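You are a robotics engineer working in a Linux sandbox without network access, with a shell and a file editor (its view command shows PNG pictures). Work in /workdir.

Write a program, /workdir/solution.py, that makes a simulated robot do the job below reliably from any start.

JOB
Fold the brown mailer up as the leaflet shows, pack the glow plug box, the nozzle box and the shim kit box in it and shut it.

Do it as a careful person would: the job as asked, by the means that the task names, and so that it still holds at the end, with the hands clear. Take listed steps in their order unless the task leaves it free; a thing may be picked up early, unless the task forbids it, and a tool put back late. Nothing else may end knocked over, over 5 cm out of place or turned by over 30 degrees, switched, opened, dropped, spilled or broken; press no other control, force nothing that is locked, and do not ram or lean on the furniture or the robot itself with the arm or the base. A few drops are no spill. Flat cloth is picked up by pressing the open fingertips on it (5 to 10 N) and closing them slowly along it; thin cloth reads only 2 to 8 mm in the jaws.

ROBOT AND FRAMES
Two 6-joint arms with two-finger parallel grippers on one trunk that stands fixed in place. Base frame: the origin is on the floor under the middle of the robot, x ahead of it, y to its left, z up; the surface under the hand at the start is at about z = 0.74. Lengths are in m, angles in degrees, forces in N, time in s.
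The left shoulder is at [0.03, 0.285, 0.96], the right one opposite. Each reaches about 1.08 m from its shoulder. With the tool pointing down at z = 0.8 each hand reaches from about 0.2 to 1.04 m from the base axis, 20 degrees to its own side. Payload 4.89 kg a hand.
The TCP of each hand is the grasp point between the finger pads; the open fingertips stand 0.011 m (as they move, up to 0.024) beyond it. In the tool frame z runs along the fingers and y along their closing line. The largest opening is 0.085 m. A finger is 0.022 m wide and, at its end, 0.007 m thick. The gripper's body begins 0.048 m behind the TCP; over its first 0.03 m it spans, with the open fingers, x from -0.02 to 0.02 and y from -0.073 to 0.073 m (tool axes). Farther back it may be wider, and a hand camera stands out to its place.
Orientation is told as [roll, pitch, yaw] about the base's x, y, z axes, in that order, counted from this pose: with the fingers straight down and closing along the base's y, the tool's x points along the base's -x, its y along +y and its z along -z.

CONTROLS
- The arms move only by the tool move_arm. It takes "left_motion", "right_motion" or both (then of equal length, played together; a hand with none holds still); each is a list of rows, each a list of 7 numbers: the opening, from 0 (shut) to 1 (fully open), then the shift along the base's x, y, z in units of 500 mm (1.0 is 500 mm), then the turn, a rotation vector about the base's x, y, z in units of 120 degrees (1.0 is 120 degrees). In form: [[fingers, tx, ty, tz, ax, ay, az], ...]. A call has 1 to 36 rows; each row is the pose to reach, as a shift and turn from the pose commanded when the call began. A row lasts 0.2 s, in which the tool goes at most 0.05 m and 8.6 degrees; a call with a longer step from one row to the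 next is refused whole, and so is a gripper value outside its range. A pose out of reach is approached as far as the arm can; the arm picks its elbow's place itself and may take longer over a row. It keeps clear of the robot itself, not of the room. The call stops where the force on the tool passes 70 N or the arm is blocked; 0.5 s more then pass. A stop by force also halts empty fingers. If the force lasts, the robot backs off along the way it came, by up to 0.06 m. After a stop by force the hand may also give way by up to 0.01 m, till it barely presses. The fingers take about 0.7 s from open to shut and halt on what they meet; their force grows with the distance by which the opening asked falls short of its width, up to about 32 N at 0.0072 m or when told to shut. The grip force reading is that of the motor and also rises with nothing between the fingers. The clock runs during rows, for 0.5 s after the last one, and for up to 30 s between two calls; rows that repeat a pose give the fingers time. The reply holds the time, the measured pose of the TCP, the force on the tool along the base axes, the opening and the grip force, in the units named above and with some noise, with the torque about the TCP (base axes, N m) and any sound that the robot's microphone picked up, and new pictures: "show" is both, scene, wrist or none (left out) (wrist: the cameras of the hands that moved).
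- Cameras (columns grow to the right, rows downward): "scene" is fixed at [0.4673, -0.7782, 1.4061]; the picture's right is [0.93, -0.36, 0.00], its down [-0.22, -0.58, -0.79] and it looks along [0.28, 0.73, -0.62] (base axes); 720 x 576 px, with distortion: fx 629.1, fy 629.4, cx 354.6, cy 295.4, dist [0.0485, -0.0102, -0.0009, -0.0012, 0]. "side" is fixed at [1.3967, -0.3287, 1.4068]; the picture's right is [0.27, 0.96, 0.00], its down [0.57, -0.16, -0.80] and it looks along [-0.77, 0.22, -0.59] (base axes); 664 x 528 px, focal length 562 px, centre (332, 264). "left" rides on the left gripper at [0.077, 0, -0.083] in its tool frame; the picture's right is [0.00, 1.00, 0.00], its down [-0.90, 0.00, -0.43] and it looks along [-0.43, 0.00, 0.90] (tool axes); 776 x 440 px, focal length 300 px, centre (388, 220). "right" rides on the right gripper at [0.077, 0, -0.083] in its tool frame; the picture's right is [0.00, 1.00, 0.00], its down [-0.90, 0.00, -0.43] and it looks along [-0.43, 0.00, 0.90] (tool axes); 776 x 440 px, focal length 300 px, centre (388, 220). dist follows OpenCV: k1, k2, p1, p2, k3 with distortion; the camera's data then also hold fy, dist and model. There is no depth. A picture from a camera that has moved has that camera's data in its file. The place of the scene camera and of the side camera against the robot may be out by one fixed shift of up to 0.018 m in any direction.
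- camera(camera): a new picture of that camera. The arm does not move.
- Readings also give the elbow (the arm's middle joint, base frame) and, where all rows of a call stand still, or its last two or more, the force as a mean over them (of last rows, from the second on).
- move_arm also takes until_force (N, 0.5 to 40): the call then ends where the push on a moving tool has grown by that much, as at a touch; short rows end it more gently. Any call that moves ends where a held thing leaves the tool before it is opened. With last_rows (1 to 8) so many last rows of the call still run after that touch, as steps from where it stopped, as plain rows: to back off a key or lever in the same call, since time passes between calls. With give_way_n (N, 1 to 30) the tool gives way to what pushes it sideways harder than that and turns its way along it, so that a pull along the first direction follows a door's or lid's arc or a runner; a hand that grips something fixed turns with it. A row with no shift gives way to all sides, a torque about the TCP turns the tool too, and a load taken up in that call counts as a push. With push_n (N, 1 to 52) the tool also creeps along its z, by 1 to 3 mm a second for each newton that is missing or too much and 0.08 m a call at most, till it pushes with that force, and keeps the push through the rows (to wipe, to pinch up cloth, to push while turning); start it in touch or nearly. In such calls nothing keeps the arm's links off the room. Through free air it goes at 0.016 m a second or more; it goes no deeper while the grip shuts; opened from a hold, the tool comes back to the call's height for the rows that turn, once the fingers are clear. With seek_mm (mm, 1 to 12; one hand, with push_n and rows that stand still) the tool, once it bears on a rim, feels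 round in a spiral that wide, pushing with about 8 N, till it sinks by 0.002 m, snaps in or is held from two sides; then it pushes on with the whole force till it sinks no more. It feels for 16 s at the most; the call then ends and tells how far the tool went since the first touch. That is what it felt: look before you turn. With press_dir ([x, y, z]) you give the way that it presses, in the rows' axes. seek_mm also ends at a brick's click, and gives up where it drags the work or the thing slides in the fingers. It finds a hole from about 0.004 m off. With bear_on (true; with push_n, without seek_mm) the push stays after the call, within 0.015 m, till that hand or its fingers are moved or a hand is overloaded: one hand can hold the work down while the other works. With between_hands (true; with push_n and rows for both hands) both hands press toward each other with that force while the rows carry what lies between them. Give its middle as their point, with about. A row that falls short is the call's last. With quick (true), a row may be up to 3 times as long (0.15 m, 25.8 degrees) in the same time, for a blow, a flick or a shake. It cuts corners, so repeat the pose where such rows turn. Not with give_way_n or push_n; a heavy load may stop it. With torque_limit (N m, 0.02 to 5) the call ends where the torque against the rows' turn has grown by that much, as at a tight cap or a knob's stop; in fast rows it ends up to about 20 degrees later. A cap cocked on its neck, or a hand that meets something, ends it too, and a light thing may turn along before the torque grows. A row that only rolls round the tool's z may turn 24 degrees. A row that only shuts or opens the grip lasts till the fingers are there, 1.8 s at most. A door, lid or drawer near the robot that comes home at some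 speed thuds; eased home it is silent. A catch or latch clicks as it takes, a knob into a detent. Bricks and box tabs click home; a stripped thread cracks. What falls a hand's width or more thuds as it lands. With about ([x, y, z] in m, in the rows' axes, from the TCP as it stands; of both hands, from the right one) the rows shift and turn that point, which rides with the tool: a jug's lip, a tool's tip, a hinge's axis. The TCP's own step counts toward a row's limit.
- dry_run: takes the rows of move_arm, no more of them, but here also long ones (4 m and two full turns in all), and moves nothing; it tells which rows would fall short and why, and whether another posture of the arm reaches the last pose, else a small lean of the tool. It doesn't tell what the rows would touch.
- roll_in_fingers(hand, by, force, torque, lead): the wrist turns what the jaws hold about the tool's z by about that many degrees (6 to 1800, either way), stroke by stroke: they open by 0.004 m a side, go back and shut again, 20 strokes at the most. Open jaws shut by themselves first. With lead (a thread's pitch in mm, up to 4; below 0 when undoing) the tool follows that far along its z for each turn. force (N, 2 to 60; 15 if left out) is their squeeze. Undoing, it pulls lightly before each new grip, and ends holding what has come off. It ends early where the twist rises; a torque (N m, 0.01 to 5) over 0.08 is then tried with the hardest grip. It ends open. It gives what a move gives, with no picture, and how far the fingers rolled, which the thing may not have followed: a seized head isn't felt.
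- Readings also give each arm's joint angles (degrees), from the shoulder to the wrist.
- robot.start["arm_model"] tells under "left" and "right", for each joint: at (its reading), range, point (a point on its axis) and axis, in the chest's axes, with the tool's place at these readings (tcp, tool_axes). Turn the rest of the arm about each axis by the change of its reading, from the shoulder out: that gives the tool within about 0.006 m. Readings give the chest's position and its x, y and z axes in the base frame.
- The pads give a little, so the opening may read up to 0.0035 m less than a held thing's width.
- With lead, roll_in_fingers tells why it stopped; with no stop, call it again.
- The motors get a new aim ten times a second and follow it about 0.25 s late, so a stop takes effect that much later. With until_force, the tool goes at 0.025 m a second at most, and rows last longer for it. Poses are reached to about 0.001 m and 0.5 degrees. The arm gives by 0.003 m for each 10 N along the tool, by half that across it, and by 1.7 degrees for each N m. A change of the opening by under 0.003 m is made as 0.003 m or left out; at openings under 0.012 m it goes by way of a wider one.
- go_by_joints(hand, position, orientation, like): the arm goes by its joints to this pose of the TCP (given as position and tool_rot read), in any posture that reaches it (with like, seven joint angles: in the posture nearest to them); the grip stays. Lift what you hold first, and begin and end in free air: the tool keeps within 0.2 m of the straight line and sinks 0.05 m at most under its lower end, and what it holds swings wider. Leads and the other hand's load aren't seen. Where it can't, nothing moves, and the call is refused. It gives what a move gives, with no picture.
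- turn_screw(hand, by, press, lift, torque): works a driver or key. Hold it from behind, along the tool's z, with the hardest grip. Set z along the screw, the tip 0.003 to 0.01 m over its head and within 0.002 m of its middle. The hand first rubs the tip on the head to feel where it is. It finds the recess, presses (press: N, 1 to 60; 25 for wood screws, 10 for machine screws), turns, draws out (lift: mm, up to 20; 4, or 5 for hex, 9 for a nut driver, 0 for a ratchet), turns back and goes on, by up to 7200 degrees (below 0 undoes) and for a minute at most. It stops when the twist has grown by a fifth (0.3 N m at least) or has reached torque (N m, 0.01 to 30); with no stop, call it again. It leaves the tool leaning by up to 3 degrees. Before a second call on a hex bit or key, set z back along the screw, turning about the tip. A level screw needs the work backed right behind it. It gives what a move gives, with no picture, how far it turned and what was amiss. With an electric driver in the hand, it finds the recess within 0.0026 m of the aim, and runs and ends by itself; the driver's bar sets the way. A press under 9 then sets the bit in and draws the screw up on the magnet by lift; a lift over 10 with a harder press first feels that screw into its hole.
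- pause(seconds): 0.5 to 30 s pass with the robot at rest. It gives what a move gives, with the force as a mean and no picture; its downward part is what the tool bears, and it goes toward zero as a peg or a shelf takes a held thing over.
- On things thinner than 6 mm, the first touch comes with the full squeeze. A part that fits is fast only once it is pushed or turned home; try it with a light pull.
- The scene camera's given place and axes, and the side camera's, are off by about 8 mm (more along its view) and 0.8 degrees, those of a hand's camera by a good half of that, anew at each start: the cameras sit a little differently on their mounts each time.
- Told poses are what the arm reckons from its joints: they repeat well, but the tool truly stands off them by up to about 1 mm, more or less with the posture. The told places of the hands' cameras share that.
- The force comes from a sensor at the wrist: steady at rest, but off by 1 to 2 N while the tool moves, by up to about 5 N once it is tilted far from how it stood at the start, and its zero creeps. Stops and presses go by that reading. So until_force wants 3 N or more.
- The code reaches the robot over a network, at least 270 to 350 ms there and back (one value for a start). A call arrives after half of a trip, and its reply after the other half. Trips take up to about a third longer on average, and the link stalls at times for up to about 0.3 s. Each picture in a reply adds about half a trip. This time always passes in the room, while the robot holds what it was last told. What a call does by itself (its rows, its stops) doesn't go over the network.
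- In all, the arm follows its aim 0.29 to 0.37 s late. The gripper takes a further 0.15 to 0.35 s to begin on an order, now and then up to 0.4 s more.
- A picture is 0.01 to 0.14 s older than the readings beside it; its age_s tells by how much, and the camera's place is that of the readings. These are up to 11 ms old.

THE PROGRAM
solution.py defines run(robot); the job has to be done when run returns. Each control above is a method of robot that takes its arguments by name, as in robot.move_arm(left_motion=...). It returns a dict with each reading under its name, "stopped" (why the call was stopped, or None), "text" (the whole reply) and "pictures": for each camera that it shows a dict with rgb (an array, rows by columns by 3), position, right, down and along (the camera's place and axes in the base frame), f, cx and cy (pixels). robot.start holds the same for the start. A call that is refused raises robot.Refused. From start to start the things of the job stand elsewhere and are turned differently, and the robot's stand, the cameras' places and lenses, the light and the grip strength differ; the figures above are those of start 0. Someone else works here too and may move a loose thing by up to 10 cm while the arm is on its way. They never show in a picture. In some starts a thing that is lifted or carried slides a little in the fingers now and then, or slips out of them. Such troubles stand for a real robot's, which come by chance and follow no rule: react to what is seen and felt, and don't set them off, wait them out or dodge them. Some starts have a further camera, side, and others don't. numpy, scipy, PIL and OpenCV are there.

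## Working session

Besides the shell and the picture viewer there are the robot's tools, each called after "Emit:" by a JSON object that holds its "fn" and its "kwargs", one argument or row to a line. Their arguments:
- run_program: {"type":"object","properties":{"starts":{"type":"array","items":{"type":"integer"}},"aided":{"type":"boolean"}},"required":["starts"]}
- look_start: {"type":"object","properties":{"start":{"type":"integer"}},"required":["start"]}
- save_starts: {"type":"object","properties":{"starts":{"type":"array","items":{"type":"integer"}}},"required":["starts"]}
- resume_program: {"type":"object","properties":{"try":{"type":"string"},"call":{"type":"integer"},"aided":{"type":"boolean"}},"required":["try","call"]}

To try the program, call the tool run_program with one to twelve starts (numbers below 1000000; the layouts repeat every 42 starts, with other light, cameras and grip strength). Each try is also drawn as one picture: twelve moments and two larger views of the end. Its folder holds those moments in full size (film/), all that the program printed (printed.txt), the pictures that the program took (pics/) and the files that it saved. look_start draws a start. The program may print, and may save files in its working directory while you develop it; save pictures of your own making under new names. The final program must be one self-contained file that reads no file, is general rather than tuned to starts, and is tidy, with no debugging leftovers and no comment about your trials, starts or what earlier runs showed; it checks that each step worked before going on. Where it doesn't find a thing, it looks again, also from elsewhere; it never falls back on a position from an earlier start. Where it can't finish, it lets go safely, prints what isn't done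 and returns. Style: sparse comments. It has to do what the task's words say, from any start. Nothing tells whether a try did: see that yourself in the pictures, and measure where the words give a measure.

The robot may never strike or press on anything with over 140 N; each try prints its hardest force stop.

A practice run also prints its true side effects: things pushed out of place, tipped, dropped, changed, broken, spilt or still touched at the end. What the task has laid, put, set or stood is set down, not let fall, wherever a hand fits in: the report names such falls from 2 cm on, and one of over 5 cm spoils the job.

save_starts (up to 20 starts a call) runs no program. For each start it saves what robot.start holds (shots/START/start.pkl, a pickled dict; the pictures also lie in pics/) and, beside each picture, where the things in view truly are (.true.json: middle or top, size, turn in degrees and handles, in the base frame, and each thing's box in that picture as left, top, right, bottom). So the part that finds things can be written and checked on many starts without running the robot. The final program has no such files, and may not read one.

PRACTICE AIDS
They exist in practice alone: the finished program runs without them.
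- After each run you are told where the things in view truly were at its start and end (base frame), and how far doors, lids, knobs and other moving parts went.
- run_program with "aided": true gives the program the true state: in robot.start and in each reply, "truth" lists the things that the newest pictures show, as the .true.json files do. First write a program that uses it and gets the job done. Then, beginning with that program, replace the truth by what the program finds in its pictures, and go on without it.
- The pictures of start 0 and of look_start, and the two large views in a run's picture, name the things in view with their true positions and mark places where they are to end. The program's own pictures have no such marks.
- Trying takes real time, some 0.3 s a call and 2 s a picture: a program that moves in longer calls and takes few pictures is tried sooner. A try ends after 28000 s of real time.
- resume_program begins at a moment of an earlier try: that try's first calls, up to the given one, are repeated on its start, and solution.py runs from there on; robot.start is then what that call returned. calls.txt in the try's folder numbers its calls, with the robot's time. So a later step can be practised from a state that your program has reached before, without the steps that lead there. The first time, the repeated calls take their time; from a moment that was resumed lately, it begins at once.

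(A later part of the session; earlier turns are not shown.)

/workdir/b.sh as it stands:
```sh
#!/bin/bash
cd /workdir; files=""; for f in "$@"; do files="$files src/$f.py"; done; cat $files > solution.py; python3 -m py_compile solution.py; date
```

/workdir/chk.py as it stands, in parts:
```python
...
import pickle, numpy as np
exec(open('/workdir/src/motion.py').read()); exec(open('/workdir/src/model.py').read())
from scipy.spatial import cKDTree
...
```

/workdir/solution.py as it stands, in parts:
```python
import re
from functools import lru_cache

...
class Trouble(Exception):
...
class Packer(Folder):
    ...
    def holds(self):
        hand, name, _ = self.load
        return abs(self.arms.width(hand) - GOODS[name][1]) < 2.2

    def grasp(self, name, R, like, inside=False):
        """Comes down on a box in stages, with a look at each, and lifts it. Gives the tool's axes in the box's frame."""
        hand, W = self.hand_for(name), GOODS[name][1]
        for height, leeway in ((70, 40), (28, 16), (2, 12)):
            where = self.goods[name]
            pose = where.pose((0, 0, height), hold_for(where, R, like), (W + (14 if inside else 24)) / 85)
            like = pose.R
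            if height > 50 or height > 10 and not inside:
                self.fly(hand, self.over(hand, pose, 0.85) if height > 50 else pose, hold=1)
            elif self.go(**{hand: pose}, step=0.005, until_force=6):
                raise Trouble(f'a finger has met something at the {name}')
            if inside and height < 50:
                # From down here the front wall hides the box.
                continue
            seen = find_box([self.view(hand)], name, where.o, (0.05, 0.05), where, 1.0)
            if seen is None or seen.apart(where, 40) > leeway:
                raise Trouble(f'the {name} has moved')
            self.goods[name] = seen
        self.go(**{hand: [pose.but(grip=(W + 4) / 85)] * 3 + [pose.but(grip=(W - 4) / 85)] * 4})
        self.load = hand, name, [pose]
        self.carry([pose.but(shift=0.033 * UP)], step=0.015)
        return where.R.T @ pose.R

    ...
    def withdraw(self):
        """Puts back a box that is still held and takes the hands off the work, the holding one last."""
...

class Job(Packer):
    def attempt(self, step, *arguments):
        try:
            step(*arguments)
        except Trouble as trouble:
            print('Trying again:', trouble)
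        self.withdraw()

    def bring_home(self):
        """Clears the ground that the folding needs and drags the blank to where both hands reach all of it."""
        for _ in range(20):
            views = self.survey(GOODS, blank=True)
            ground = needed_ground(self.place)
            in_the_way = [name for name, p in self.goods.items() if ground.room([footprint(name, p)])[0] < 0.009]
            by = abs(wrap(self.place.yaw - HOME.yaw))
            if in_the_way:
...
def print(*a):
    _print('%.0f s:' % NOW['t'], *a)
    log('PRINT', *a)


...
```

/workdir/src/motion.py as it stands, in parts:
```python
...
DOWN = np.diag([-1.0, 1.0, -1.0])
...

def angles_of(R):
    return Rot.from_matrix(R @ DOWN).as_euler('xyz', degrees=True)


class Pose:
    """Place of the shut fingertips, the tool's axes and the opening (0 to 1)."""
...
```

```bash
cd /workdir && python3 - <<'E'
def sub(f,a,b):
    s=open('src/'+f+'.py').read(); assert s.count(a)==1,(f,a,s.count(a)); open('src/'+f+'.py','w').write(s.replace(a,b))
sub('job',"for height, leeway in ((70, 40), (28, 16), (2, 12)):","for height, leeway, least in ((70, 40, 1.4), (28, 16, 1.3), (2, 12, 1.0)):")
sub('job',"(0.05, 0.05), where, 1.0)","(0.05, 0.05), where, least)")
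sub('job',"""class Job(Packer):
    def attempt(self, step, *arguments):
        try:
            step(*arguments)
        except Trouble as trouble:
            print('Trying again:', trouble)
        self.withdraw()
""","""def succeeds(step, *arguments):
    try:
        step(*arguments)
    except Trouble as trouble:
        print('Interrupted:', trouble)
        return False
    return True


class Job(Packer):
    def comes_free(self):
        return any(succeeds(self.withdraw) for _ in range(3))

    def attempt(self, step, *arguments):
        succeeds(step, *arguments)
        if not self.comes_free():
            raise Trouble('the hands do not come free')
""")
sub('job',"""    except Trouble as trouble:
        print(f'Not done: {", ".join(tasks)} ({trouble}).')
        try:
            job.withdraw()
        except Trouble as trouble:
            print(f'The hands may not be clear ({trouble}).')
""","""    except (Trouble, robot.Refused) as trouble:
        print(f'Not done: {", ".join(tasks)} ({trouble}).')
        if not job.comes_free():
            print('The hands may not be clear.')
""")
sub('motion',"import re\n",'''"""Folds the brown mailer up, packs the three boxes in it and shuts it.

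A model of the mailer's panels is fitted to the pictures of the hands' cameras after each step,
and a step is done again until the pictures show that it holds.
"""
import re
''')
E
./b.sh motion model plan eyes watch fold job; python3 - <<'E'
import ast,re
s=open('/workdir/solution.py').read(); t=ast.parse(s)
names=[n.name for n in ast.walk(t) if isinstance(n,(ast.FunctionDef,ast.ClassDef))]+[x.id for n in t.body if isinstance(n,ast.Assign) for x in n.targets if isinstance(x,ast.Name)]
print('unused:',[n for n in set(names) if len(re.findall(r'\b'+n+r'\b',s))<2])
print(len(s.splitlines()),'lines; longest',max(map(len,s.splitlines())))
print([l.strip() for l in s.splitlines() if l.strip().startswith('#')])
print(re.findall(r'open\(|truth|pickle|json|sleep',s))
E
```

```text
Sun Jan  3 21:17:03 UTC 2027
unused: ['angles_of']
1416 lines; longest 151
['# Card that snaps away between the fingers ends the call, too.', "# The mailer's own frame, in mm: u to the right, v from the front wall to the lid, z up from the table.", '# Fills in the print on a box.', '# A tool that leant away from the robot would run out of reach.', '# From down here the front wall hides the box.']
[]
```

```bash
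cd /workdir && python3 - <<'E'
s=open('src/motion.py').read()
a='''def angles_of(R):
    return Rot.from_matrix(R @ DOWN).as_euler('xyz', degrees=True)


'''
assert a in s; open('src/motion.py','w').write(s.replace(a,''))
E
./b.sh motion model plan eyes watch fold job && python3 t4.py 31 | grep -v "w1(" | tail -3; mkdir -p old/v5 && cp src/*.py solution.py old/v5/; md5sum solution.py
```

```text
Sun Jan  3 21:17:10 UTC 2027
   set glow plug box [0.62, 0.129, 0.776]
The mailer is folded, packed and shut.
time 848.7999999999947 calls 324
97ef1a0134f29d61455a550bc9f456ed  solution.py
```

Emit:
{"fn": "run_program", "kwargs": {
  "starts": [115,116,117,119,120,121,122,123,124,126,127,129]
}}

```text
start 115: the program ran to its end; ended at 1061 s after 417 calls; force stops 0; side effects: none; picture: runs/047_start115/film.png
truly, at the start (base frame, m): brown mailer middle [0.536, -0.019, 0.741], turned -82.0 degrees; glow plug box middle [0.802, 0.201, 0.748], turned -166.0 degrees; brown mailer inside top [0.539, -0.018, 0.743], turned -82.0 degrees; nozzle box middle [0.584, -0.372, 0.748], turned 69.0 degrees; shim kit box middle [0.7, -0.301, 0.748], turned -46.0 degrees; leaflet middle [0.93, -0.36, 0.873], turned -94.0 degrees; brown mailer right inner wall middle [0.565, -0.231, 0.741], turned to 0.0 degrees (shut 90.0, open 0.0); brown mailer right wall top middle [0.56, -0.192, 0.741], turned to 0.0 degrees (shut 90.0, open 0.0); brown mailer left outer wall middle [0.517, 0.115, 0.741], turned to -0.0 degrees (shut 90.0, open 0.0); brown mailer left wall top middle [0.511, 0.154, 0.741], turned to 0.0 degrees (shut 90.0, open 0.0); brown mailer left back ear middle [0.61, 0.113, 0.741], turned to 0.0 degrees (shut 90.0, open 0.0); brown mailer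 left inner wall middle [0.506, 0.193, 0.741], turned to 0.0 degrees (shut 90.0, open 0.0); brown mailer right back ear middle [0.643, -0.125, 0.741], turned to 0.0 degrees (shut 90.0, open 0.0); brown mailer right outer wall middle [0.554, -0.152, 0.741], turned to -0.0 degrees (shut 90.0, open 0.0); brown mailer left front ear middle [0.428, 0.088, 0.741], turned to -0.0 degrees (shut 90.0, open 0.0); brown mailer back wall middle [0.628, -0.006, 0.741], turned to -0.0 degrees (shut 90.0, open 0.0)
truly, at the end (base frame, m): brown mailer middle [0.618, 0.107, 0.741], turned -89.0 degrees; glow plug box middle [0.611, 0.107, 0.784], turned 91.0 degrees; brown mailer inside top [0.622, 0.107, 0.743], turned -89.0 degrees; nozzle box middle [0.622, 0.108, 0.767], turned 1.0 degrees; shim kit box middle [0.622, 0.108, 0.751], turned 1.0 degrees; brown mailer right wall top middle [0.62, 0.012, 0.814], turned to 92.6 degrees (shut 90.0, open 0.0); brown mailer left wall top middle [0.617, 0.202, 0.814], turned to 94.2 degrees (shut 90.0, open 0.0); brown mailer lid middle [0.618, 0.107, 0.812], turned to 91.4 degrees (shut 90.0, open 0.0); brown mailer right lid wing middle [0.622, 0.02, 0.785], turned to 90.4 degrees (shut 90.0, open 0.0); brown mailer right front ear middle [0.588, 0.011, 0.777], turned to 89.5 degrees (shut 90.0, open 0.0); brown mailer left lid wing middle [0.619, 0.192, 0.785], turned to 93.8 degrees (shut 90.0, open 0.0); brown mailer left front ear middle [0.585, 0.202, 0.777], turned to 89.5 degrees (shut 90.0, open 0.0); brown mailer right outer wall middle [0.62, 0.009, 0.778], turned to 89.6 degrees (shut 90.0, open 0.0); brown mailer right inner wall middle [0.62, 0.016, 0.778], turned to 86.9 degrees (shut 90.0, open 0.0); brown mailer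 left outer wall middle [0.617, 0.206, 0.778], turned to 89.7 degrees (shut 90.0, open 0.0); brown mailer left inner wall middle [0.617, 0.198, 0.778], turned to 85.2 degrees (shut 90.0, open 0.0)
truly, parts that move: brown mailer right inner wall turns from 90 (shut) to 0 (open) degrees: 0 at the start, 0 to 109.4 on the way, 86.9 at the end; brown mailer right wall top turns from 90 (shut) to 0 (open) degrees: 0 at the start, -0.6 to 98 on the way, 92.6 at the end; brown mailer left outer wall turns from 90 (shut) to 0 (open) degrees: -0 at the start, -0 to 90.2 on the way, 89.7 at the end; brown mailer left wall top turns from 90 (shut) to 0 (open) degrees: 0 at the start, 0 to 99.2 on the way, 94.2 at the end; brown mailer left back ear turns from 90 (shut) to 0 (open) degrees: 0 at the start, -47.5 to 159.2 on the way, 89.5 at the end; brown mailer left inner wall turns from 90 (shut) to 0 (open) degrees: 0 at the start, 0 to 108.8 on the way, 85.2 at the end; brown mailer right back ear turns from 90 (shut) to 0 (open) degrees: 0 at the start, -47.5 to 159.7 on the way, 89.5 at the end; brown mailer right outer wall turns from 90 (shut) to 0 (open) degrees: -0 at the start, -0 to 90.3 on the way, 89.6 at the end
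Interrupted: the glow plug box has moved
The mailer is folded, packed and shut.

start 116: the program ran to its end; ended at 997 s after 418 calls; force stops 0; side effects: none; picture: runs/047_start116/film.png
truly, at the start (base frame, m): brown mailer middle [0.572, -0.068, 0.741], turned -40.0 degrees; glow plug box middle [0.536, 0.319, 0.748], turned -156.0 degrees; brown mailer inside top [0.575, -0.064, 0.743], turned -40.0 degrees; nozzle box middle [0.662, -0.385, 0.748], turned 155.0 degrees; shim kit box middle [0.779, -0.339, 0.748], turned 52.0 degrees; brown mailer right front ear middle [0.604, -0.215, 0.741], turned to -0.0 degrees (shut 90.0, open 0.0); brown mailer left lid wing middle [0.604, 0.146, 0.741], turned to 0.0 degrees (shut 90.0, open 0.0); brown mailer left back ear middle [0.54, 0.08, 0.741], turned to 0.0 degrees (shut 90.0, open 0.0); brown mailer lid middle [0.692, 0.073, 0.741], turned to -0.0 degrees (shut 90.0, open 0.0); brown mailer right wall top middle [0.705, -0.181, 0.741], turned to 0.0 degrees (shut 90.0, open 0.0); brown mailer front wall middle [0.512, -0.138, 0.741], turned to 0.0 degrees (shut 90.0, open 0.0); brown mailer right outer wall middle [0.675, -0.155, 0.741], turned to -0.0 degrees (shut 90.0, open 0.0); brown mailer right inner wall middle [0.735, -0.206, 0.741], turned to 0.0 degrees (shut 90.0, open 0.0); brown mailer back wall middle [0.632, 0.003, 0.741], turned to -0.0 degrees (shut 90.0, open 0.0); brown mailer tuck flap middle [0.748, 0.14, 0.741], turned to -0.0 degrees (shut 90.0, open 0.0); brown mailer left outer wall middle [0.469, 0.02, 0.741], turned to -0.0 degrees (shut 90.0, open 0.0)
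truly, at the end (base frame, m): brown mailer middle [0.619, 0.11, 0.741], turned -88.0 degrees; glow plug box middle [0.611, 0.111, 0.784], turned 91.0 degrees; brown mailer inside top [0.623, 0.11, 0.743], turned -88.0 degrees; nozzle box middle [0.622, 0.111, 0.767], turned -178.0 degrees; shim kit box middle [0.622, 0.112, 0.751], turned 2.0 degrees; brown mailer left wall top middle [0.616, 0.205, 0.814], turned to 92.8 degrees (shut 90.0, open 0.0); brown mailer right wall top middle [0.621, 0.015, 0.814], turned to 93.9 degrees (shut 90.0, open 0.0); brown mailer lid middle [0.619, 0.11, 0.812], turned to 91.4 degrees (shut 90.0, open 0.0); brown mailer right lid wing middle [0.623, 0.023, 0.785], turned to 90.3 degrees (shut 90.0, open 0.0); brown mailer left lid wing middle [0.618, 0.197, 0.785], turned to 89.2 degrees (shut 90.0, open 0.0); brown mailer right front ear middle [0.59, 0.014, 0.777], turned to 89.5 degrees (shut 90.0, open 0.0); brown mailer left front ear middle [0.584, 0.204, 0.777], turned to 89.5 degrees (shut 90.0, open 0.0); brown mailer left outer wall middle [0.616, 0.209, 0.778], turned to 89.6 degrees (shut 90.0, open 0.0); brown mailer right outer wall middle [0.621, 0.012, 0.778], turned to 89.6 degrees (shut 90.0, open 0.0); brown mailer right inner wall middle [0.621, 0.019, 0.778], turned to 85.6 degrees (shut 90.0, open 0.0); brown mailer left inner wall middle [0.616, 0.201, 0.778], turned to 86.6 degrees (shut 90.0, open 0.0)
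truly, parts that move: brown mailer right front ear turns from 90 (shut) to 0 (open) degrees: -0 at the start, -59 to 161 on the way, 89.5 at the end; brown mailer left lid wing turns from 90 (shut) to 0 (open) degrees: 0 at the start, 0 to 165.8 on the way, 89.2 at the end; brown mailer left back ear turns from 90 (shut) to 0 (open) degrees: 0 at the start, -46.1 to 157.1 on the way, 89.5 at the end; brown mailer lid turns from 90 (shut) to 0 (open) degrees: -0 at the start, -17 to 91.4 on the way, 91.4 at the end; brown mailer right wall top turns from 90 (shut) to 0 (open) degrees: 0 at the start, -0.5 to 97.9 on the way, 93.9 at the end; brown mailer front wall turns from 90 (shut) to 0 (open) degrees: 0 at the start, 0 to 155.5 on the way, 89.3 at the end; brown mailer right outer wall turns from 90 (shut) to 0 (open) degrees: -0 at the start, -0 to 90.3 on the way, 89.6 at the end; brown mailer right inner wall turns from 90 (shut) to 0 (open) degrees: 0 at the start, 0 to 108.9 on the way, 85.6 at the end
The mailer is folded, packed and shut.

start 117: the program ran to its end; ended at 998 s after 406 calls; force stops 0; side effects: none; picture: runs/047_start117/film.png
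truly, at the start (base frame, m): brown mailer middle [0.614, 0.075, 0.741], turned -100.0 degrees; glow plug box middle [0.839, 0.259, 0.748], turned 75.0 degrees; brown mailer inside top [0.618, 0.074, 0.743], turned -100.0 degrees; nozzle box middle [0.675, -0.281, 0.748], turned -68.0 degrees; shim kit box middle [0.619, -0.402, 0.748], turned 158.0 degrees; brown mailer left outer wall middle [0.637, 0.208, 0.741], turned to -0.0 degrees (shut 90.0, open 0.0); brown mailer left wall top middle [0.644, 0.247, 0.741], turned to 0.0 degrees (shut 90.0, open 0.0); brown mailer left front ear middle [0.544, 0.208, 0.741], turned to -0.0 degrees (shut 90.0, open 0.0); brown mailer left inner wall middle [0.65, 0.286, 0.741], turned to 0.0 degrees (shut 90.0, open 0.0); brown mailer right inner wall middle [0.578, -0.136, 0.741], turned to 0.0 degrees (shut 90.0, open 0.0); brown mailer right wall top middle [0.585, -0.098, 0.741], turned to 0.0 degrees (shut 90.0, open 0.0); brown mailer left back ear middle [0.725, 0.178, 0.741], turned to 0.0 degrees (shut 90.0, open 0.0); brown mailer front wall middle [0.523, 0.09, 0.741], turned to 0.0 degrees (shut 90.0, open 0.0); brown mailer right outer wall middle [0.592, -0.058, 0.741], turned to -0.0 degrees (shut 90.0, open 0.0); brown mailer back wall middle [0.706, 0.059, 0.741], turned to -0.0 degrees (shut 90.0, open 0.0); brown mailer right front ear middle [0.504, -0.028, 0.741], turned to -0.0 degrees (shut 90.0, open 0.0)
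truly, at the end (base frame, m): brown mailer middle [0.62, 0.112, 0.741], turned -91.0 degrees; glow plug box middle [0.614, 0.114, 0.784], turned -91.0 degrees; brown mailer inside top [0.624, 0.112, 0.743], turned -91.0 degrees; nozzle box middle [0.624, 0.112, 0.751], turned -2.0 degrees; shim kit box middle [0.625, 0.112, 0.768], turned 177.0 degrees; brown mailer right wall top middle [0.617, 0.017, 0.814], turned to 93.8 degrees (shut 90.0, open 0.0); brown mailer left wall top middle [0.622, 0.208, 0.814], turned to 90.8 degrees (shut 90.0, open 0.0); brown mailer lid middle [0.62, 0.112, 0.812], turned to 91.4 degrees (shut 90.0, open 0.0); brown mailer right lid wing middle [0.619, 0.025, 0.785], turned to 89.8 degrees (shut 90.0, open 0.0); brown mailer right front ear middle [0.586, 0.018, 0.777], turned to 89.5 degrees (shut 90.0, open 0.0); brown mailer left lid wing middle [0.624, 0.199, 0.785], turned to 90.2 degrees (shut 90.0, open 0.0); brown mailer left front ear middle [0.59, 0.208, 0.777], turned to 89.5 degrees (shut 90.0, open 0.0); brown mailer right outer wall middle [0.617, 0.014, 0.778], turned to 89.6 degrees (shut 90.0, open 0.0); brown mailer right inner wall middle [0.617, 0.021, 0.778], turned to 85.7 degrees (shut 90.0, open 0.0); brown mailer left outer wall middle [0.622, 0.211, 0.778], turned to 89.6 degrees (shut 90.0, open 0.0); brown mailer left inner wall middle [0.622, 0.204, 0.778], turned to 88.6 degrees (shut 90.0, open 0.0)
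truly, parts that move: brown mailer left outer wall turns from 90 (shut) to 0 (open) degrees: -0 at the start, -0 to 90.2 on the way, 89.6 at the end; brown mailer left wall top turns from 90 (shut) to 0 (open) degrees: 0 at the start, 0 to 98.1 on the way, 90.8 at the end; brown mailer left front ear turns from 90 (shut) to 0 (open) degrees: -0 at the start, -58.7 to 160.3 on the way, 89.5 at the end; brown mailer left inner wall turns from 90 (shut) to 0 (open) degrees: 0 at the start, 0 to 109.1 on the way, 88.6 at the end; brown mailer right inner wall turns from 90 (shut) to 0 (open) degrees: 0 at the start, 0 to 110 on the way, 85.7 at the end; brown mailer right wall top turns from 90 (shut) to 0 (open) degrees: 0 at the start, -0.6 to 99 on the way, 93.8 at the end; brown mailer left back ear turns from 90 (shut) to 0 (open) degrees: 0 at the start, -45.4 to 157.8 on the way, 89.5 at the end; brown mailer front wall turns from 90 (shut) to 0 (open) degrees: 0 at the start, 0 to 155.4 on the way, 89.3 at the end
The mailer is folded, packed and shut.

start 119: the program ran to its end; ended at 997 s after 418 calls; force stops 0; side effects: none; picture: runs/047_start119/film.png
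truly, at the start (base frame, m): brown mailer middle [0.734, 0.018, 0.741], turned -89.0 degrees; glow plug box middle [0.73, 0.379, 0.748], turned 59.0 degrees; brown mailer inside top [0.738, 0.018, 0.743], turned -89.0 degrees; nozzle box middle [0.643, -0.33, 0.748], turned 176.0 degrees; shim kit box middle [0.796, -0.332, 0.748], turned 179.0 degrees; brown mailer left inner wall middle [0.731, 0.232, 0.741], turned to 0.0 degrees (shut 90.0, open 0.0); brown mailer left wall top middle [0.732, 0.192, 0.741], turned to 0.0 degrees (shut 90.0, open 0.0); brown mailer left outer wall middle [0.732, 0.153, 0.741], turned to -0.0 degrees (shut 90.0, open 0.0); brown mailer left front ear middle [0.641, 0.137, 0.741], turned to -0.0 degrees (shut 90.0, open 0.0); brown mailer left back ear middle [0.824, 0.139, 0.741], turned to 0.0 degrees (shut 90.0, open 0.0); brown mailer right inner wall middle [0.736, -0.196, 0.741], turned to 0.0 degrees (shut 90.0, open 0.0); brown mailer right wall top middle [0.736, -0.157, 0.741], turned to 0.0 degrees (shut 90.0, open 0.0); brown mailer left lid wing middle [0.916, 0.134, 0.741], turned to 0.0 degrees (shut 90.0, open 0.0); brown mailer right front ear middle [0.644, -0.104, 0.741], turned to -0.0 degrees (shut 90.0, open 0.0); brown mailer front wall middle [0.641, 0.016, 0.741], turned to -0.0 degrees (shut 90.0, open 0.0); brown mailer right outer wall middle [0.735, -0.117, 0.741], turned to -0.0 degrees (shut 90.0, open 0.0)
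truly, at the end (base frame, m): brown mailer middle [0.628, 0.111, 0.741], turned -89.0 degrees; glow plug box middle [0.622, 0.112, 0.784], turned -89.0 degrees; brown mailer inside top [0.632, 0.111, 0.743], turned -89.0 degrees; nozzle box middle [0.631, 0.109, 0.751], turned -179.0 degrees; shim kit box middle [0.633, 0.112, 0.768], turned -179.0 degrees; brown mailer right wall top middle [0.629, 0.016, 0.814], turned to 92.2 degrees (shut 90.0, open 0.0); brown mailer left wall top middle [0.627, 0.206, 0.814], turned to 94.1 degrees (shut 90.0, open 0.0); brown mailer lid middle [0.628, 0.111, 0.812], turned to 91.4 degrees (shut 90.0, open 0.0); brown mailer right lid wing middle [0.631, 0.024, 0.785], turned to 89.9 degrees (shut 90.0, open 0.0); brown mailer right front ear middle [0.597, 0.015, 0.777], turned to 89.5 degrees (shut 90.0, open 0.0); brown mailer left lid wing middle [0.629, 0.198, 0.785], turned to 90.1 degrees (shut 90.0, open 0.0); brown mailer left front ear middle [0.595, 0.205, 0.777], turned to 89.5 degrees (shut 90.0, open 0.0); brown mailer left outer wall middle [0.627, 0.209, 0.778], turned to 89.7 degrees (shut 90.0, open 0.0); brown mailer right outer wall middle [0.629, 0.012, 0.778], turned to 89.6 degrees (shut 90.0, open 0.0); brown mailer right inner wall middle [0.629, 0.019, 0.778], turned to 87.2 degrees (shut 90.0, open 0.0); brown mailer left inner wall middle [0.627, 0.202, 0.778], turned to 85.3 degrees (shut 90.0, open 0.0)
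truly, parts that move: brown mailer left inner wall turns from 90 (shut) to 0 (open) degrees: 0 at the start, 0 to 108.5 on the way, 85.3 at the end; brown mailer left wall top turns from 90 (shut) to 0 (open) degrees: 0 at the start, 0 to 99.1 on the way, 94.1 at the end; brown mailer left outer wall turns from 90 (shut) to 0 (open) degrees: -0 at the start, -0 to 90.3 on the way, 89.7 at the end; brown mailer left front ear turns from 90 (shut) to 0 (open) degrees: -0 at the start, -60.5 to 162.1 on the way, 89.5 at the end; brown mailer left back ear turns from 90 (shut) to 0 (open) degrees: 0 at the start, -44 to 157.9 on the way, 89.5 at the end; brown mailer right inner wall turns from 90 (shut) to 0 (open) degrees: 0 at the start, 0 to 109.6 on the way, 87.2 at the end; brown mailer right wall top turns from 90 (shut) to 0 (open) degrees: 0 at the start, -0.6 to 98.1 on the way, 92.2 at the end; brown mailer left lid wing turns from 90 (shut) to 0 (open) degrees: 0 at the start, 0 to 167.4 on the way, 90.1 at the end
Interrupted: stopped in row 7 (right hand): the held thing left the tool; the commanded pose is now the measured one
The mailer is folded, packed and shut.

start 120: the program ran to its end; ended at 1089 s after 449 calls; force stops 0; side effects: none; picture: runs/047_start120/film.png
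truly, at the start (base frame, m): brown mailer middle [0.737, 0.095, 0.741], turned 120.0 degrees; glow plug box middle [0.623, 0.385, 0.748], turned -138.0 degrees; brown mailer inside top [0.734, 0.093, 0.743], turned 120.0 degrees; nozzle box middle [0.591, -0.36, 0.748], turned -107.0 degrees; shim kit box middle [0.735, -0.388, 0.748], turned -132.0 degrees; brown mailer right back ear middle [0.598, 0.153, 0.741], turned to 0.0 degrees (shut 90.0, open 0.0); brown mailer right lid wing middle [0.521, 0.102, 0.741], turned to 0.0 degrees (shut 90.0, open 0.0); brown mailer right wall top middle [0.65, 0.246, 0.741], turned to 0.0 degrees (shut 90.0, open 0.0); brown mailer right inner wall middle [0.63, 0.28, 0.741], turned to 0.0 degrees (shut 90.0, open 0.0); brown mailer right outer wall middle [0.67, 0.212, 0.741], turned to -0.0 degrees (shut 90.0, open 0.0); brown mailer left lid wing middle [0.635, -0.096, 0.741], turned to 0.0 degrees (shut 90.0, open 0.0); brown mailer back wall middle [0.657, 0.048, 0.741], turned to -0.0 degrees (shut 90.0, open 0.0); brown mailer lid middle [0.578, 0.002, 0.741], turned to -0.0 degrees (shut 90.0, open 0.0); brown mailer left back ear middle [0.718, -0.055, 0.741], turned to 0.0 degrees (shut 90.0, open 0.0); brown mailer tuck flap middle [0.502, -0.041, 0.741], turned to -0.0 degrees (shut 90.0, open 0.0); brown mailer right front ear middle [0.757, 0.245, 0.741], turned to -0.0 degrees (shut 90.0, open 0.0)
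truly, at the end (base frame, m): brown mailer middle [0.625, 0.121, 0.741], turned -90.0 degrees; glow plug box middle [0.618, 0.121, 0.784], turned 90.0 degrees; brown mailer inside top [0.629, 0.121, 0.743], turned -90.0 degrees; nozzle box middle [0.629, 0.12, 0.751], turned -180.0 degrees; brown mailer right wall top middle [0.625, 0.026, 0.814], turned to 91.2 degrees (shut 90.0, open 0.0); brown mailer left wall top middle [0.624, 0.216, 0.814], turned to 93.8 degrees (shut 90.0, open 0.0); brown mailer lid middle [0.625, 0.121, 0.812], turned to 91.4 degrees (shut 90.0, open 0.0); brown mailer right lid wing middle [0.627, 0.034, 0.785], turned to 89.2 degrees (shut 90.0, open 0.0); brown mailer left lid wing middle [0.626, 0.208, 0.785], turned to 90.9 degrees (shut 90.0, open 0.0); brown mailer right front ear middle [0.593, 0.026, 0.777], turned to 89.5 degrees (shut 90.0, open 0.0); brown mailer left front ear middle [0.593, 0.216, 0.777], turned to 89.5 degrees (shut 90.0, open 0.0); brown mailer right outer wall middle [0.625, 0.023, 0.778], turned to 89.6 degrees (shut 90.0, open 0.0); brown mailer left outer wall middle [0.624, 0.22, 0.778], turned to 89.6 degrees (shut 90.0, open 0.0); brown mailer right inner wall middle [0.625, 0.03, 0.778], turned to 88.3 degrees (shut 90.0, open 0.0); brown mailer left inner wall middle [0.624, 0.212, 0.778], turned to 85.6 degrees (shut 90.0, open 0.0); brown mailer right back ear middle [0.656, 0.026, 0.776], turned to 89.5 degrees (shut 90.0, open 0.0)
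truly, parts that move: brown mailer right back ear turns from 90 (shut) to 0 (open) degrees: 0 at the start, -47 to 156.9 on the way, 89.5 at the end; brown mailer right lid wing turns from 90 (shut) to 0 (open) degrees: 0 at the start, 0 to 165.9 on the way, 89.2 at the end; brown mailer right wall top turns from 90 (shut) to 0 (open) degrees: 0 at the start, -0.6 to 97.9 on the way, 91.2 at the end; brown mailer right inner wall turns from 90 (shut) to 0 (open) degrees: 0 at the start, 0 to 109.3 on the way, 88.3 at the end; brown mailer right outer wall turns from 90 (shut) to 0 (open) degrees: -0 at the start, -0 to 90.3 on the way, 89.6 at the end; brown mailer left lid wing turns from 90 (shut) to 0 (open) degrees: 0 at the start, 0 to 169.1 on the way, 90.9 at the end; brown mailer back wall turns from 90 (shut) to 0 (open) degrees: -0 at the start, -0 to 154 on the way, 91 at the end; brown mailer lid turns from 90 (shut) to 0 (open) degrees: -0 at the start, -16.4 to 91.4 on the way, 91.4 at the end
The mailer is folded, packed and shut.

start 121: the program ran to its end; ended at 1052 s after 425 calls; force stops 0; side effects: none; picture: runs/047_start121/film.png
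truly, at the start (base frame, m): brown mailer middle [0.62, 0.018, 0.741], turned -65.0 degrees; glow plug box middle [0.651, 0.395, 0.748], turned 124.0 degrees; brown mailer inside top [0.623, 0.02, 0.743], turned -65.0 degrees; nozzle box middle [0.669, -0.432, 0.748], turned 176.0 degrees; shim kit box middle [0.594, -0.32, 0.748], turned 145.0 degrees; brown mailer left back ear middle [0.652, 0.166, 0.741], turned to 0.0 degrees (shut 90.0, open 0.0); brown mailer left lid wing middle [0.738, 0.2, 0.741], turned to 0.0 degrees (shut 90.0, open 0.0); brown mailer left outer wall middle [0.563, 0.141, 0.741], turned to -0.0 degrees (shut 90.0, open 0.0); brown mailer left wall top middle [0.546, 0.177, 0.741], turned to 0.0 degrees (shut 90.0, open 0.0); brown mailer back wall middle [0.704, 0.058, 0.741], turned to -0.0 degrees (shut 90.0, open 0.0); brown mailer left inner wall middle [0.53, 0.213, 0.741], turned to 0.0 degrees (shut 90.0, open 0.0); brown mailer lid middle [0.787, 0.096, 0.741], turned to -0.0 degrees (shut 90.0, open 0.0); brown mailer left front ear middle [0.486, 0.089, 0.741], turned to -0.0 degrees (shut 90.0, open 0.0); brown mailer tuck flap middle [0.867, 0.133, 0.741], turned to -0.0 degrees (shut 90.0, open 0.0); brown mailer front wall middle [0.536, -0.021, 0.741], turned to 0.0 degrees (shut 90.0, open 0.0); brown mailer right back ear middle [0.754, -0.052, 0.741], turned to 0.0 degrees (shut 90.0, open 0.0)
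truly, at the end (base frame, m): brown mailer middle [0.613, 0.11, 0.741], turned -88.0 degrees; glow plug box middle [0.606, 0.109, 0.784], turned 92.0 degrees; brown mailer inside top [0.617, 0.11, 0.743], turned -88.0 degrees; nozzle box middle [0.616, 0.109, 0.767], turned -178.0 degrees; shim kit box middle [0.617, 0.11, 0.751], turned -178.0 degrees; brown mailer right wall top middle [0.616, 0.015, 0.814], turned to 91.4 degrees (shut 90.0, open 0.0); brown mailer left wall top middle [0.61, 0.205, 0.814], turned to 94.0 degrees (shut 90.0, open 0.0); brown mailer lid middle [0.613, 0.11, 0.812], turned to 91.4 degrees (shut 90.0, open 0.0); brown mailer right lid wing middle [0.617, 0.023, 0.785], turned to 90.2 degrees (shut 90.0, open 0.0); brown mailer left lid wing middle [0.612, 0.197, 0.785], turned to 89.9 degrees (shut 90.0, open 0.0); brown mailer right front ear middle [0.584, 0.014, 0.777], turned to 89.5 degrees (shut 90.0, open 0.0); brown mailer left front ear middle [0.578, 0.204, 0.777], turned to 89.5 degrees (shut 90.0, open 0.0); brown mailer left outer wall middle [0.61, 0.208, 0.778], turned to 89.6 degrees (shut 90.0, open 0.0); brown mailer right outer wall middle [0.616, 0.011, 0.778], turned to 89.6 degrees (shut 90.0, open 0.0); brown mailer right inner wall middle [0.616, 0.018, 0.778], turned to 88.1 degrees (shut 90.0, open 0.0); brown mailer left inner wall middle [0.61, 0.201, 0.778], turned to 85.5 degrees (shut 90.0, open 0.0)
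truly, parts that move: brown mailer left back ear turns from 90 (shut) to 0 (open) degrees: 0 at the start, -49.7 to 161 on the way, 89.5 at the end; brown mailer left lid wing turns from 90 (shut) to 0 (open) degrees: 0 at the start, 0 to 166.9 on the way, 89.9 at the end; brown mailer left outer wall turns from 90 (shut) to 0 (open) degrees: -0 at the start, -0 to 90.3 on the way, 89.6 at the end; brown mailer left wall top turns from 90 (shut) to 0 (open) degrees: 0 at the start, 0 to 99.4 on the way, 94 at the end; brown mailer back wall turns from 90 (shut) to 0 (open) degrees: -0 at the start, -0 to 154.7 on the way, 91 at the end; brown mailer left inner wall turns from 90 (shut) to 0 (open) degrees: 0 at the start, 0 to 108.9 on the way, 85.5 at the end; brown mailer lid turns from 90 (shut) to 0 (open) degrees: -0 at the start, -16.9 to 91.4 on the way, 91.4 at the end; brown mailer left front ear turns from 90 (shut) to 0 (open) degrees: -0 at the start, -57.2 to 162.4 on the way, 89.5 at the end
Interrupted: stopped in row 5 (left hand): the held thing left the tool; the commanded pose is now the measured one
Interrupted: the shim kit box has moved
The mailer is folded, packed and shut.

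start 122: the program ran to its end; ended at 1003 s after 408 calls; force stops 0; side effects: none; picture: runs/047_start122/film.png
truly, at the start (base frame, m): brown mailer middle [0.581, -0.004, 0.741], turned -65.0 degrees; glow plug box middle [0.816, 0.235, 0.748], turned -173.0 degrees; brown mailer inside top [0.584, -0.002, 0.743], turned -65.0 degrees; nozzle box middle [0.509, -0.306, 0.748], turned -53.0 degrees; shim kit box middle [0.725, -0.317, 0.748], turned 89.0 degrees; brown mailer left lid wing middle [0.7, 0.177, 0.741], turned to 0.0 degrees (shut 90.0, open 0.0); brown mailer left back ear middle [0.614, 0.144, 0.741], turned to 0.0 degrees (shut 90.0, open 0.0); brown mailer left wall top middle [0.508, 0.155, 0.741], turned to 0.0 degrees (shut 90.0, open 0.0); brown mailer left inner wall middle [0.491, 0.191, 0.741], turned to 0.0 degrees (shut 90.0, open 0.0); brown mailer left outer wall middle [0.524, 0.119, 0.741], turned to -0.0 degrees (shut 90.0, open 0.0); brown mailer lid middle [0.748, 0.073, 0.741], turned to -0.0 degrees (shut 90.0, open 0.0); brown mailer back wall middle [0.666, 0.035, 0.741], turned to -0.0 degrees (shut 90.0, open 0.0); brown mailer tuck flap middle [0.828, 0.11, 0.741], turned to -0.0 degrees (shut 90.0, open 0.0); brown mailer right inner wall middle [0.67, -0.198, 0.741], turned to 0.0 degrees (shut 90.0, open 0.0); brown mailer left front ear middle [0.447, 0.067, 0.741], turned to -0.0 degrees (shut 90.0, open 0.0); brown mailer right front ear middle [0.548, -0.151, 0.741], turned to -0.0 degrees (shut 90.0, open 0.0)
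truly, at the end (base frame, m): brown mailer middle [0.614, 0.108, 0.741], turned -89.0 degrees; glow plug box middle [0.607, 0.117, 0.784], turned 91.0 degrees; brown mailer inside top [0.618, 0.108, 0.743], turned -89.0 degrees; nozzle box middle [0.619, 0.109, 0.751], turned 1.0 degrees; shim kit box middle [0.62, 0.108, 0.768], turned 179.0 degrees; brown mailer right wall top middle [0.616, 0.013, 0.814], turned to 93.3 degrees (shut 90.0, open 0.0); brown mailer left wall top middle [0.613, 0.203, 0.814], turned to 92.3 degrees (shut 90.0, open 0.0); brown mailer lid middle [0.615, 0.108, 0.812], turned to 91.4 degrees (shut 90.0, open 0.0); brown mailer right lid wing middle [0.618, 0.021, 0.785], turned to 90.2 degrees (shut 90.0, open 0.0); brown mailer right front ear middle [0.584, 0.012, 0.777], turned to 89.5 degrees (shut 90.0, open 0.0); brown mailer left lid wing middle [0.615, 0.195, 0.785], turned to 90.1 degrees (shut 90.0, open 0.0); brown mailer left front ear middle [0.581, 0.203, 0.777], turned to 89.5 degrees (shut 90.0, open 0.0); brown mailer right outer wall middle [0.616, 0.01, 0.778], turned to 89.6 degrees (shut 90.0, open 0.0); brown mailer right inner wall middle [0.616, 0.017, 0.778], turned to 86.1 degrees (shut 90.0, open 0.0); brown mailer left outer wall middle [0.613, 0.207, 0.778], turned to 89.6 degrees (shut 90.0, open 0.0); brown mailer left inner wall middle [0.613, 0.199, 0.778], turned to 87.1 degrees (shut 90.0, open 0.0)
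truly, parts that move: brown mailer left lid wing turns from 90 (shut) to 0 (open) degrees: 0 at the start, 0 to 167.3 on the way, 90.1 at the end; brown mailer left back ear turns from 90 (shut) to 0 (open) degrees: 0 at the start, -48.3 to 158 on the way, 89.5 at the end; brown mailer left wall top turns from 90 (shut) to 0 (open) degrees: 0 at the start, 0 to 98.8 on the way, 92.3 at the end; brown mailer left inner wall turns from 90 (shut) to 0 (open) degrees: 0 at the start, 0 to 108.7 on the way, 87.1 at the end; brown mailer left outer wall turns from 90 (shut) to 0 (open) degrees: -0 at the start, -0 to 90.3 on the way, 89.6 at the end; brown mailer lid turns from 90 (shut) to 0 (open) degrees: -0 at the start, -17 to 91.5 on the way, 91.4 at the end; brown mailer back wall turns from 90 (shut) to 0 (open) degrees: -0 at the start, -0 to 154.2 on the way, 91 at the end; brown mailer tuck flap turns from 90 (shut) to 0 (open) degrees: -0 at the start, -0 to 114.2 on the way, 88.2 at the end
The mailer is folded, packed and shut.

start 123: the program ran to its end; ended at 1109 s after 455 calls; force stops 0; side effects: none; picture: runs/047_start123/film.png
truly, at the start (base frame, m): brown mailer middle [0.621, -0.113, 0.741], turned -105.0 degrees; glow plug box middle [0.918, 0.273, 0.748], turned 145.0 degrees; brown mailer inside top [0.625, -0.114, 0.743], turned -105.0 degrees; nozzle box middle [0.589, -0.424, 0.748], turned -26.0 degrees; shim kit box middle [0.721, -0.423, 0.748], turned 119.0 degrees; brown mailer left front ear middle [0.564, 0.027, 0.741], turned to -0.0 degrees (shut 90.0, open 0.0); brown mailer right inner wall middle [0.565, -0.319, 0.741], turned to 0.0 degrees (shut 90.0, open 0.0); brown mailer left wall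 top middle [0.667, 0.056, 0.741], turned to 0.0 degrees (shut 90.0, open 0.0); brown mailer right wall top middle [0.575, -0.281, 0.741], turned to 0.0 degrees (shut 90.0, open 0.0); brown mailer left inner wall middle [0.677, 0.094, 0.741], turned to 0.0 degrees (shut 90.0, open 0.0); brown mailer left outer wall middle [0.657, 0.018, 0.741], turned to -0.0 degrees (shut 90.0, open 0.0); brown mailer right back ear middle [0.678, -0.253, 0.741], turned to 0.0 degrees (shut 90.0, open 0.0); brown mailer right lid wing middle [0.769, -0.271, 0.741], turned to 0.0 degrees (shut 90.0, open 0.0); brown mailer right outer wall middle [0.586, -0.243, 0.741], turned to -0.0 degrees (shut 90.0, open 0.0); brown mailer front wall middle [0.532, -0.088, 0.741], turned to -0.0 degrees (shut 90.0, open 0.0); leaflet middle [0.977, -0.417, 0.873], turned -106.0 degrees
truly, at the end (base frame, m): brown mailer middle [0.625, 0.116, 0.741], turned -89.0 degrees; glow plug box middle [0.619, 0.12, 0.784], turned 90.0 degrees; brown mailer inside top [0.629, 0.116, 0.743], turned -89.0 degrees; nozzle box middle [0.629, 0.118, 0.767], turned 1.0 degrees; shim kit box middle [0.629, 0.117, 0.751], turned -179.0 degrees; brown mailer right wall top middle [0.626, 0.021, 0.814], turned to 94.7 degrees (shut 90.0, open 0.0); brown mailer left wall top middle [0.625, 0.211, 0.815], turned to 90.3 degrees (shut 90.0, open 0.0); brown mailer lid middle [0.626, 0.116, 0.812], turned to 91.4 degrees (shut 90.0, open 0.0); brown mailer right lid wing middle [0.628, 0.029, 0.785], turned to 90.9 degrees (shut 90.0, open 0.0); brown mailer right front ear middle [0.595, 0.02, 0.777], turned to 89.5 degrees (shut 90.0, open 0.0); brown mailer left lid wing middle [0.627, 0.203, 0.785], turned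 to 89.6 degrees (shut 90.0, open 0.0); brown mailer left front ear middle [0.593, 0.21, 0.777], turned to 89.5 degrees (shut 90.0, open 0.0); brown mailer right outer wall middle [0.626, 0.017, 0.778], turned to 89.7 degrees (shut 90.0, open 0.0); brown mailer right inner wall middle [0.626, 0.024, 0.778], turned to 84.7 degrees (shut 90.0, open 0.0); brown mailer left outer wall middle [0.624, 0.214, 0.778], turned to 89.6 degrees (shut 90.0, open 0.0); brown mailer left inner wall middle [0.625, 0.207, 0.779], turned to 89.2 degrees (shut 90.0, open 0.0)
truly, parts that move: brown mailer left front ear turns from 90 (shut) to 0 (open) degrees: -0 at the start, -60.3 to 161 on the way, 89.5 at the end; brown mailer right inner wall turns from 90 (shut) to 0 (open) degrees: 0 at the start, 0 to 109.5 on the way, 84.7 at the end; brown mailer left wall top turns from 90 (shut) to 0 (open) degrees: 0 at the start, 0 to 98.2 on the way, 90.3 at the end; brown mailer right wall top turns from 90 (shut) to 0 (open) degrees: 0 at the start, -0.4 to 97.9 on the way, 94.7 at the end; brown mailer left inner wall turns from 90 (shut) to 0 (open) degrees: 0 at the start, 0 to 109.5 on the way, 89.2 at the end; brown mailer left outer wall turns from 90 (shut) to 0 (open) degrees: -0 at the start, -0 to 90 on the way, 89.6 at the end; brown mailer right back ear turns from 90 (shut) to 0 (open) degrees: 0 at the start, -47.7 to 161.6 on the way, 89.5 at the end; brown mailer right lid wing turns from 90 (shut) to 0 (open) degrees: 0 at the start, 0 to 169 on the way, 90.9 at the end
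Interrupted: the glow plug box has moved
The mailer is folded, packed and shut.

start 124: the program ran to its end; ended at 1106 s after 451 calls; force stops 0; side effects: none; picture: runs/047_start124/film.png
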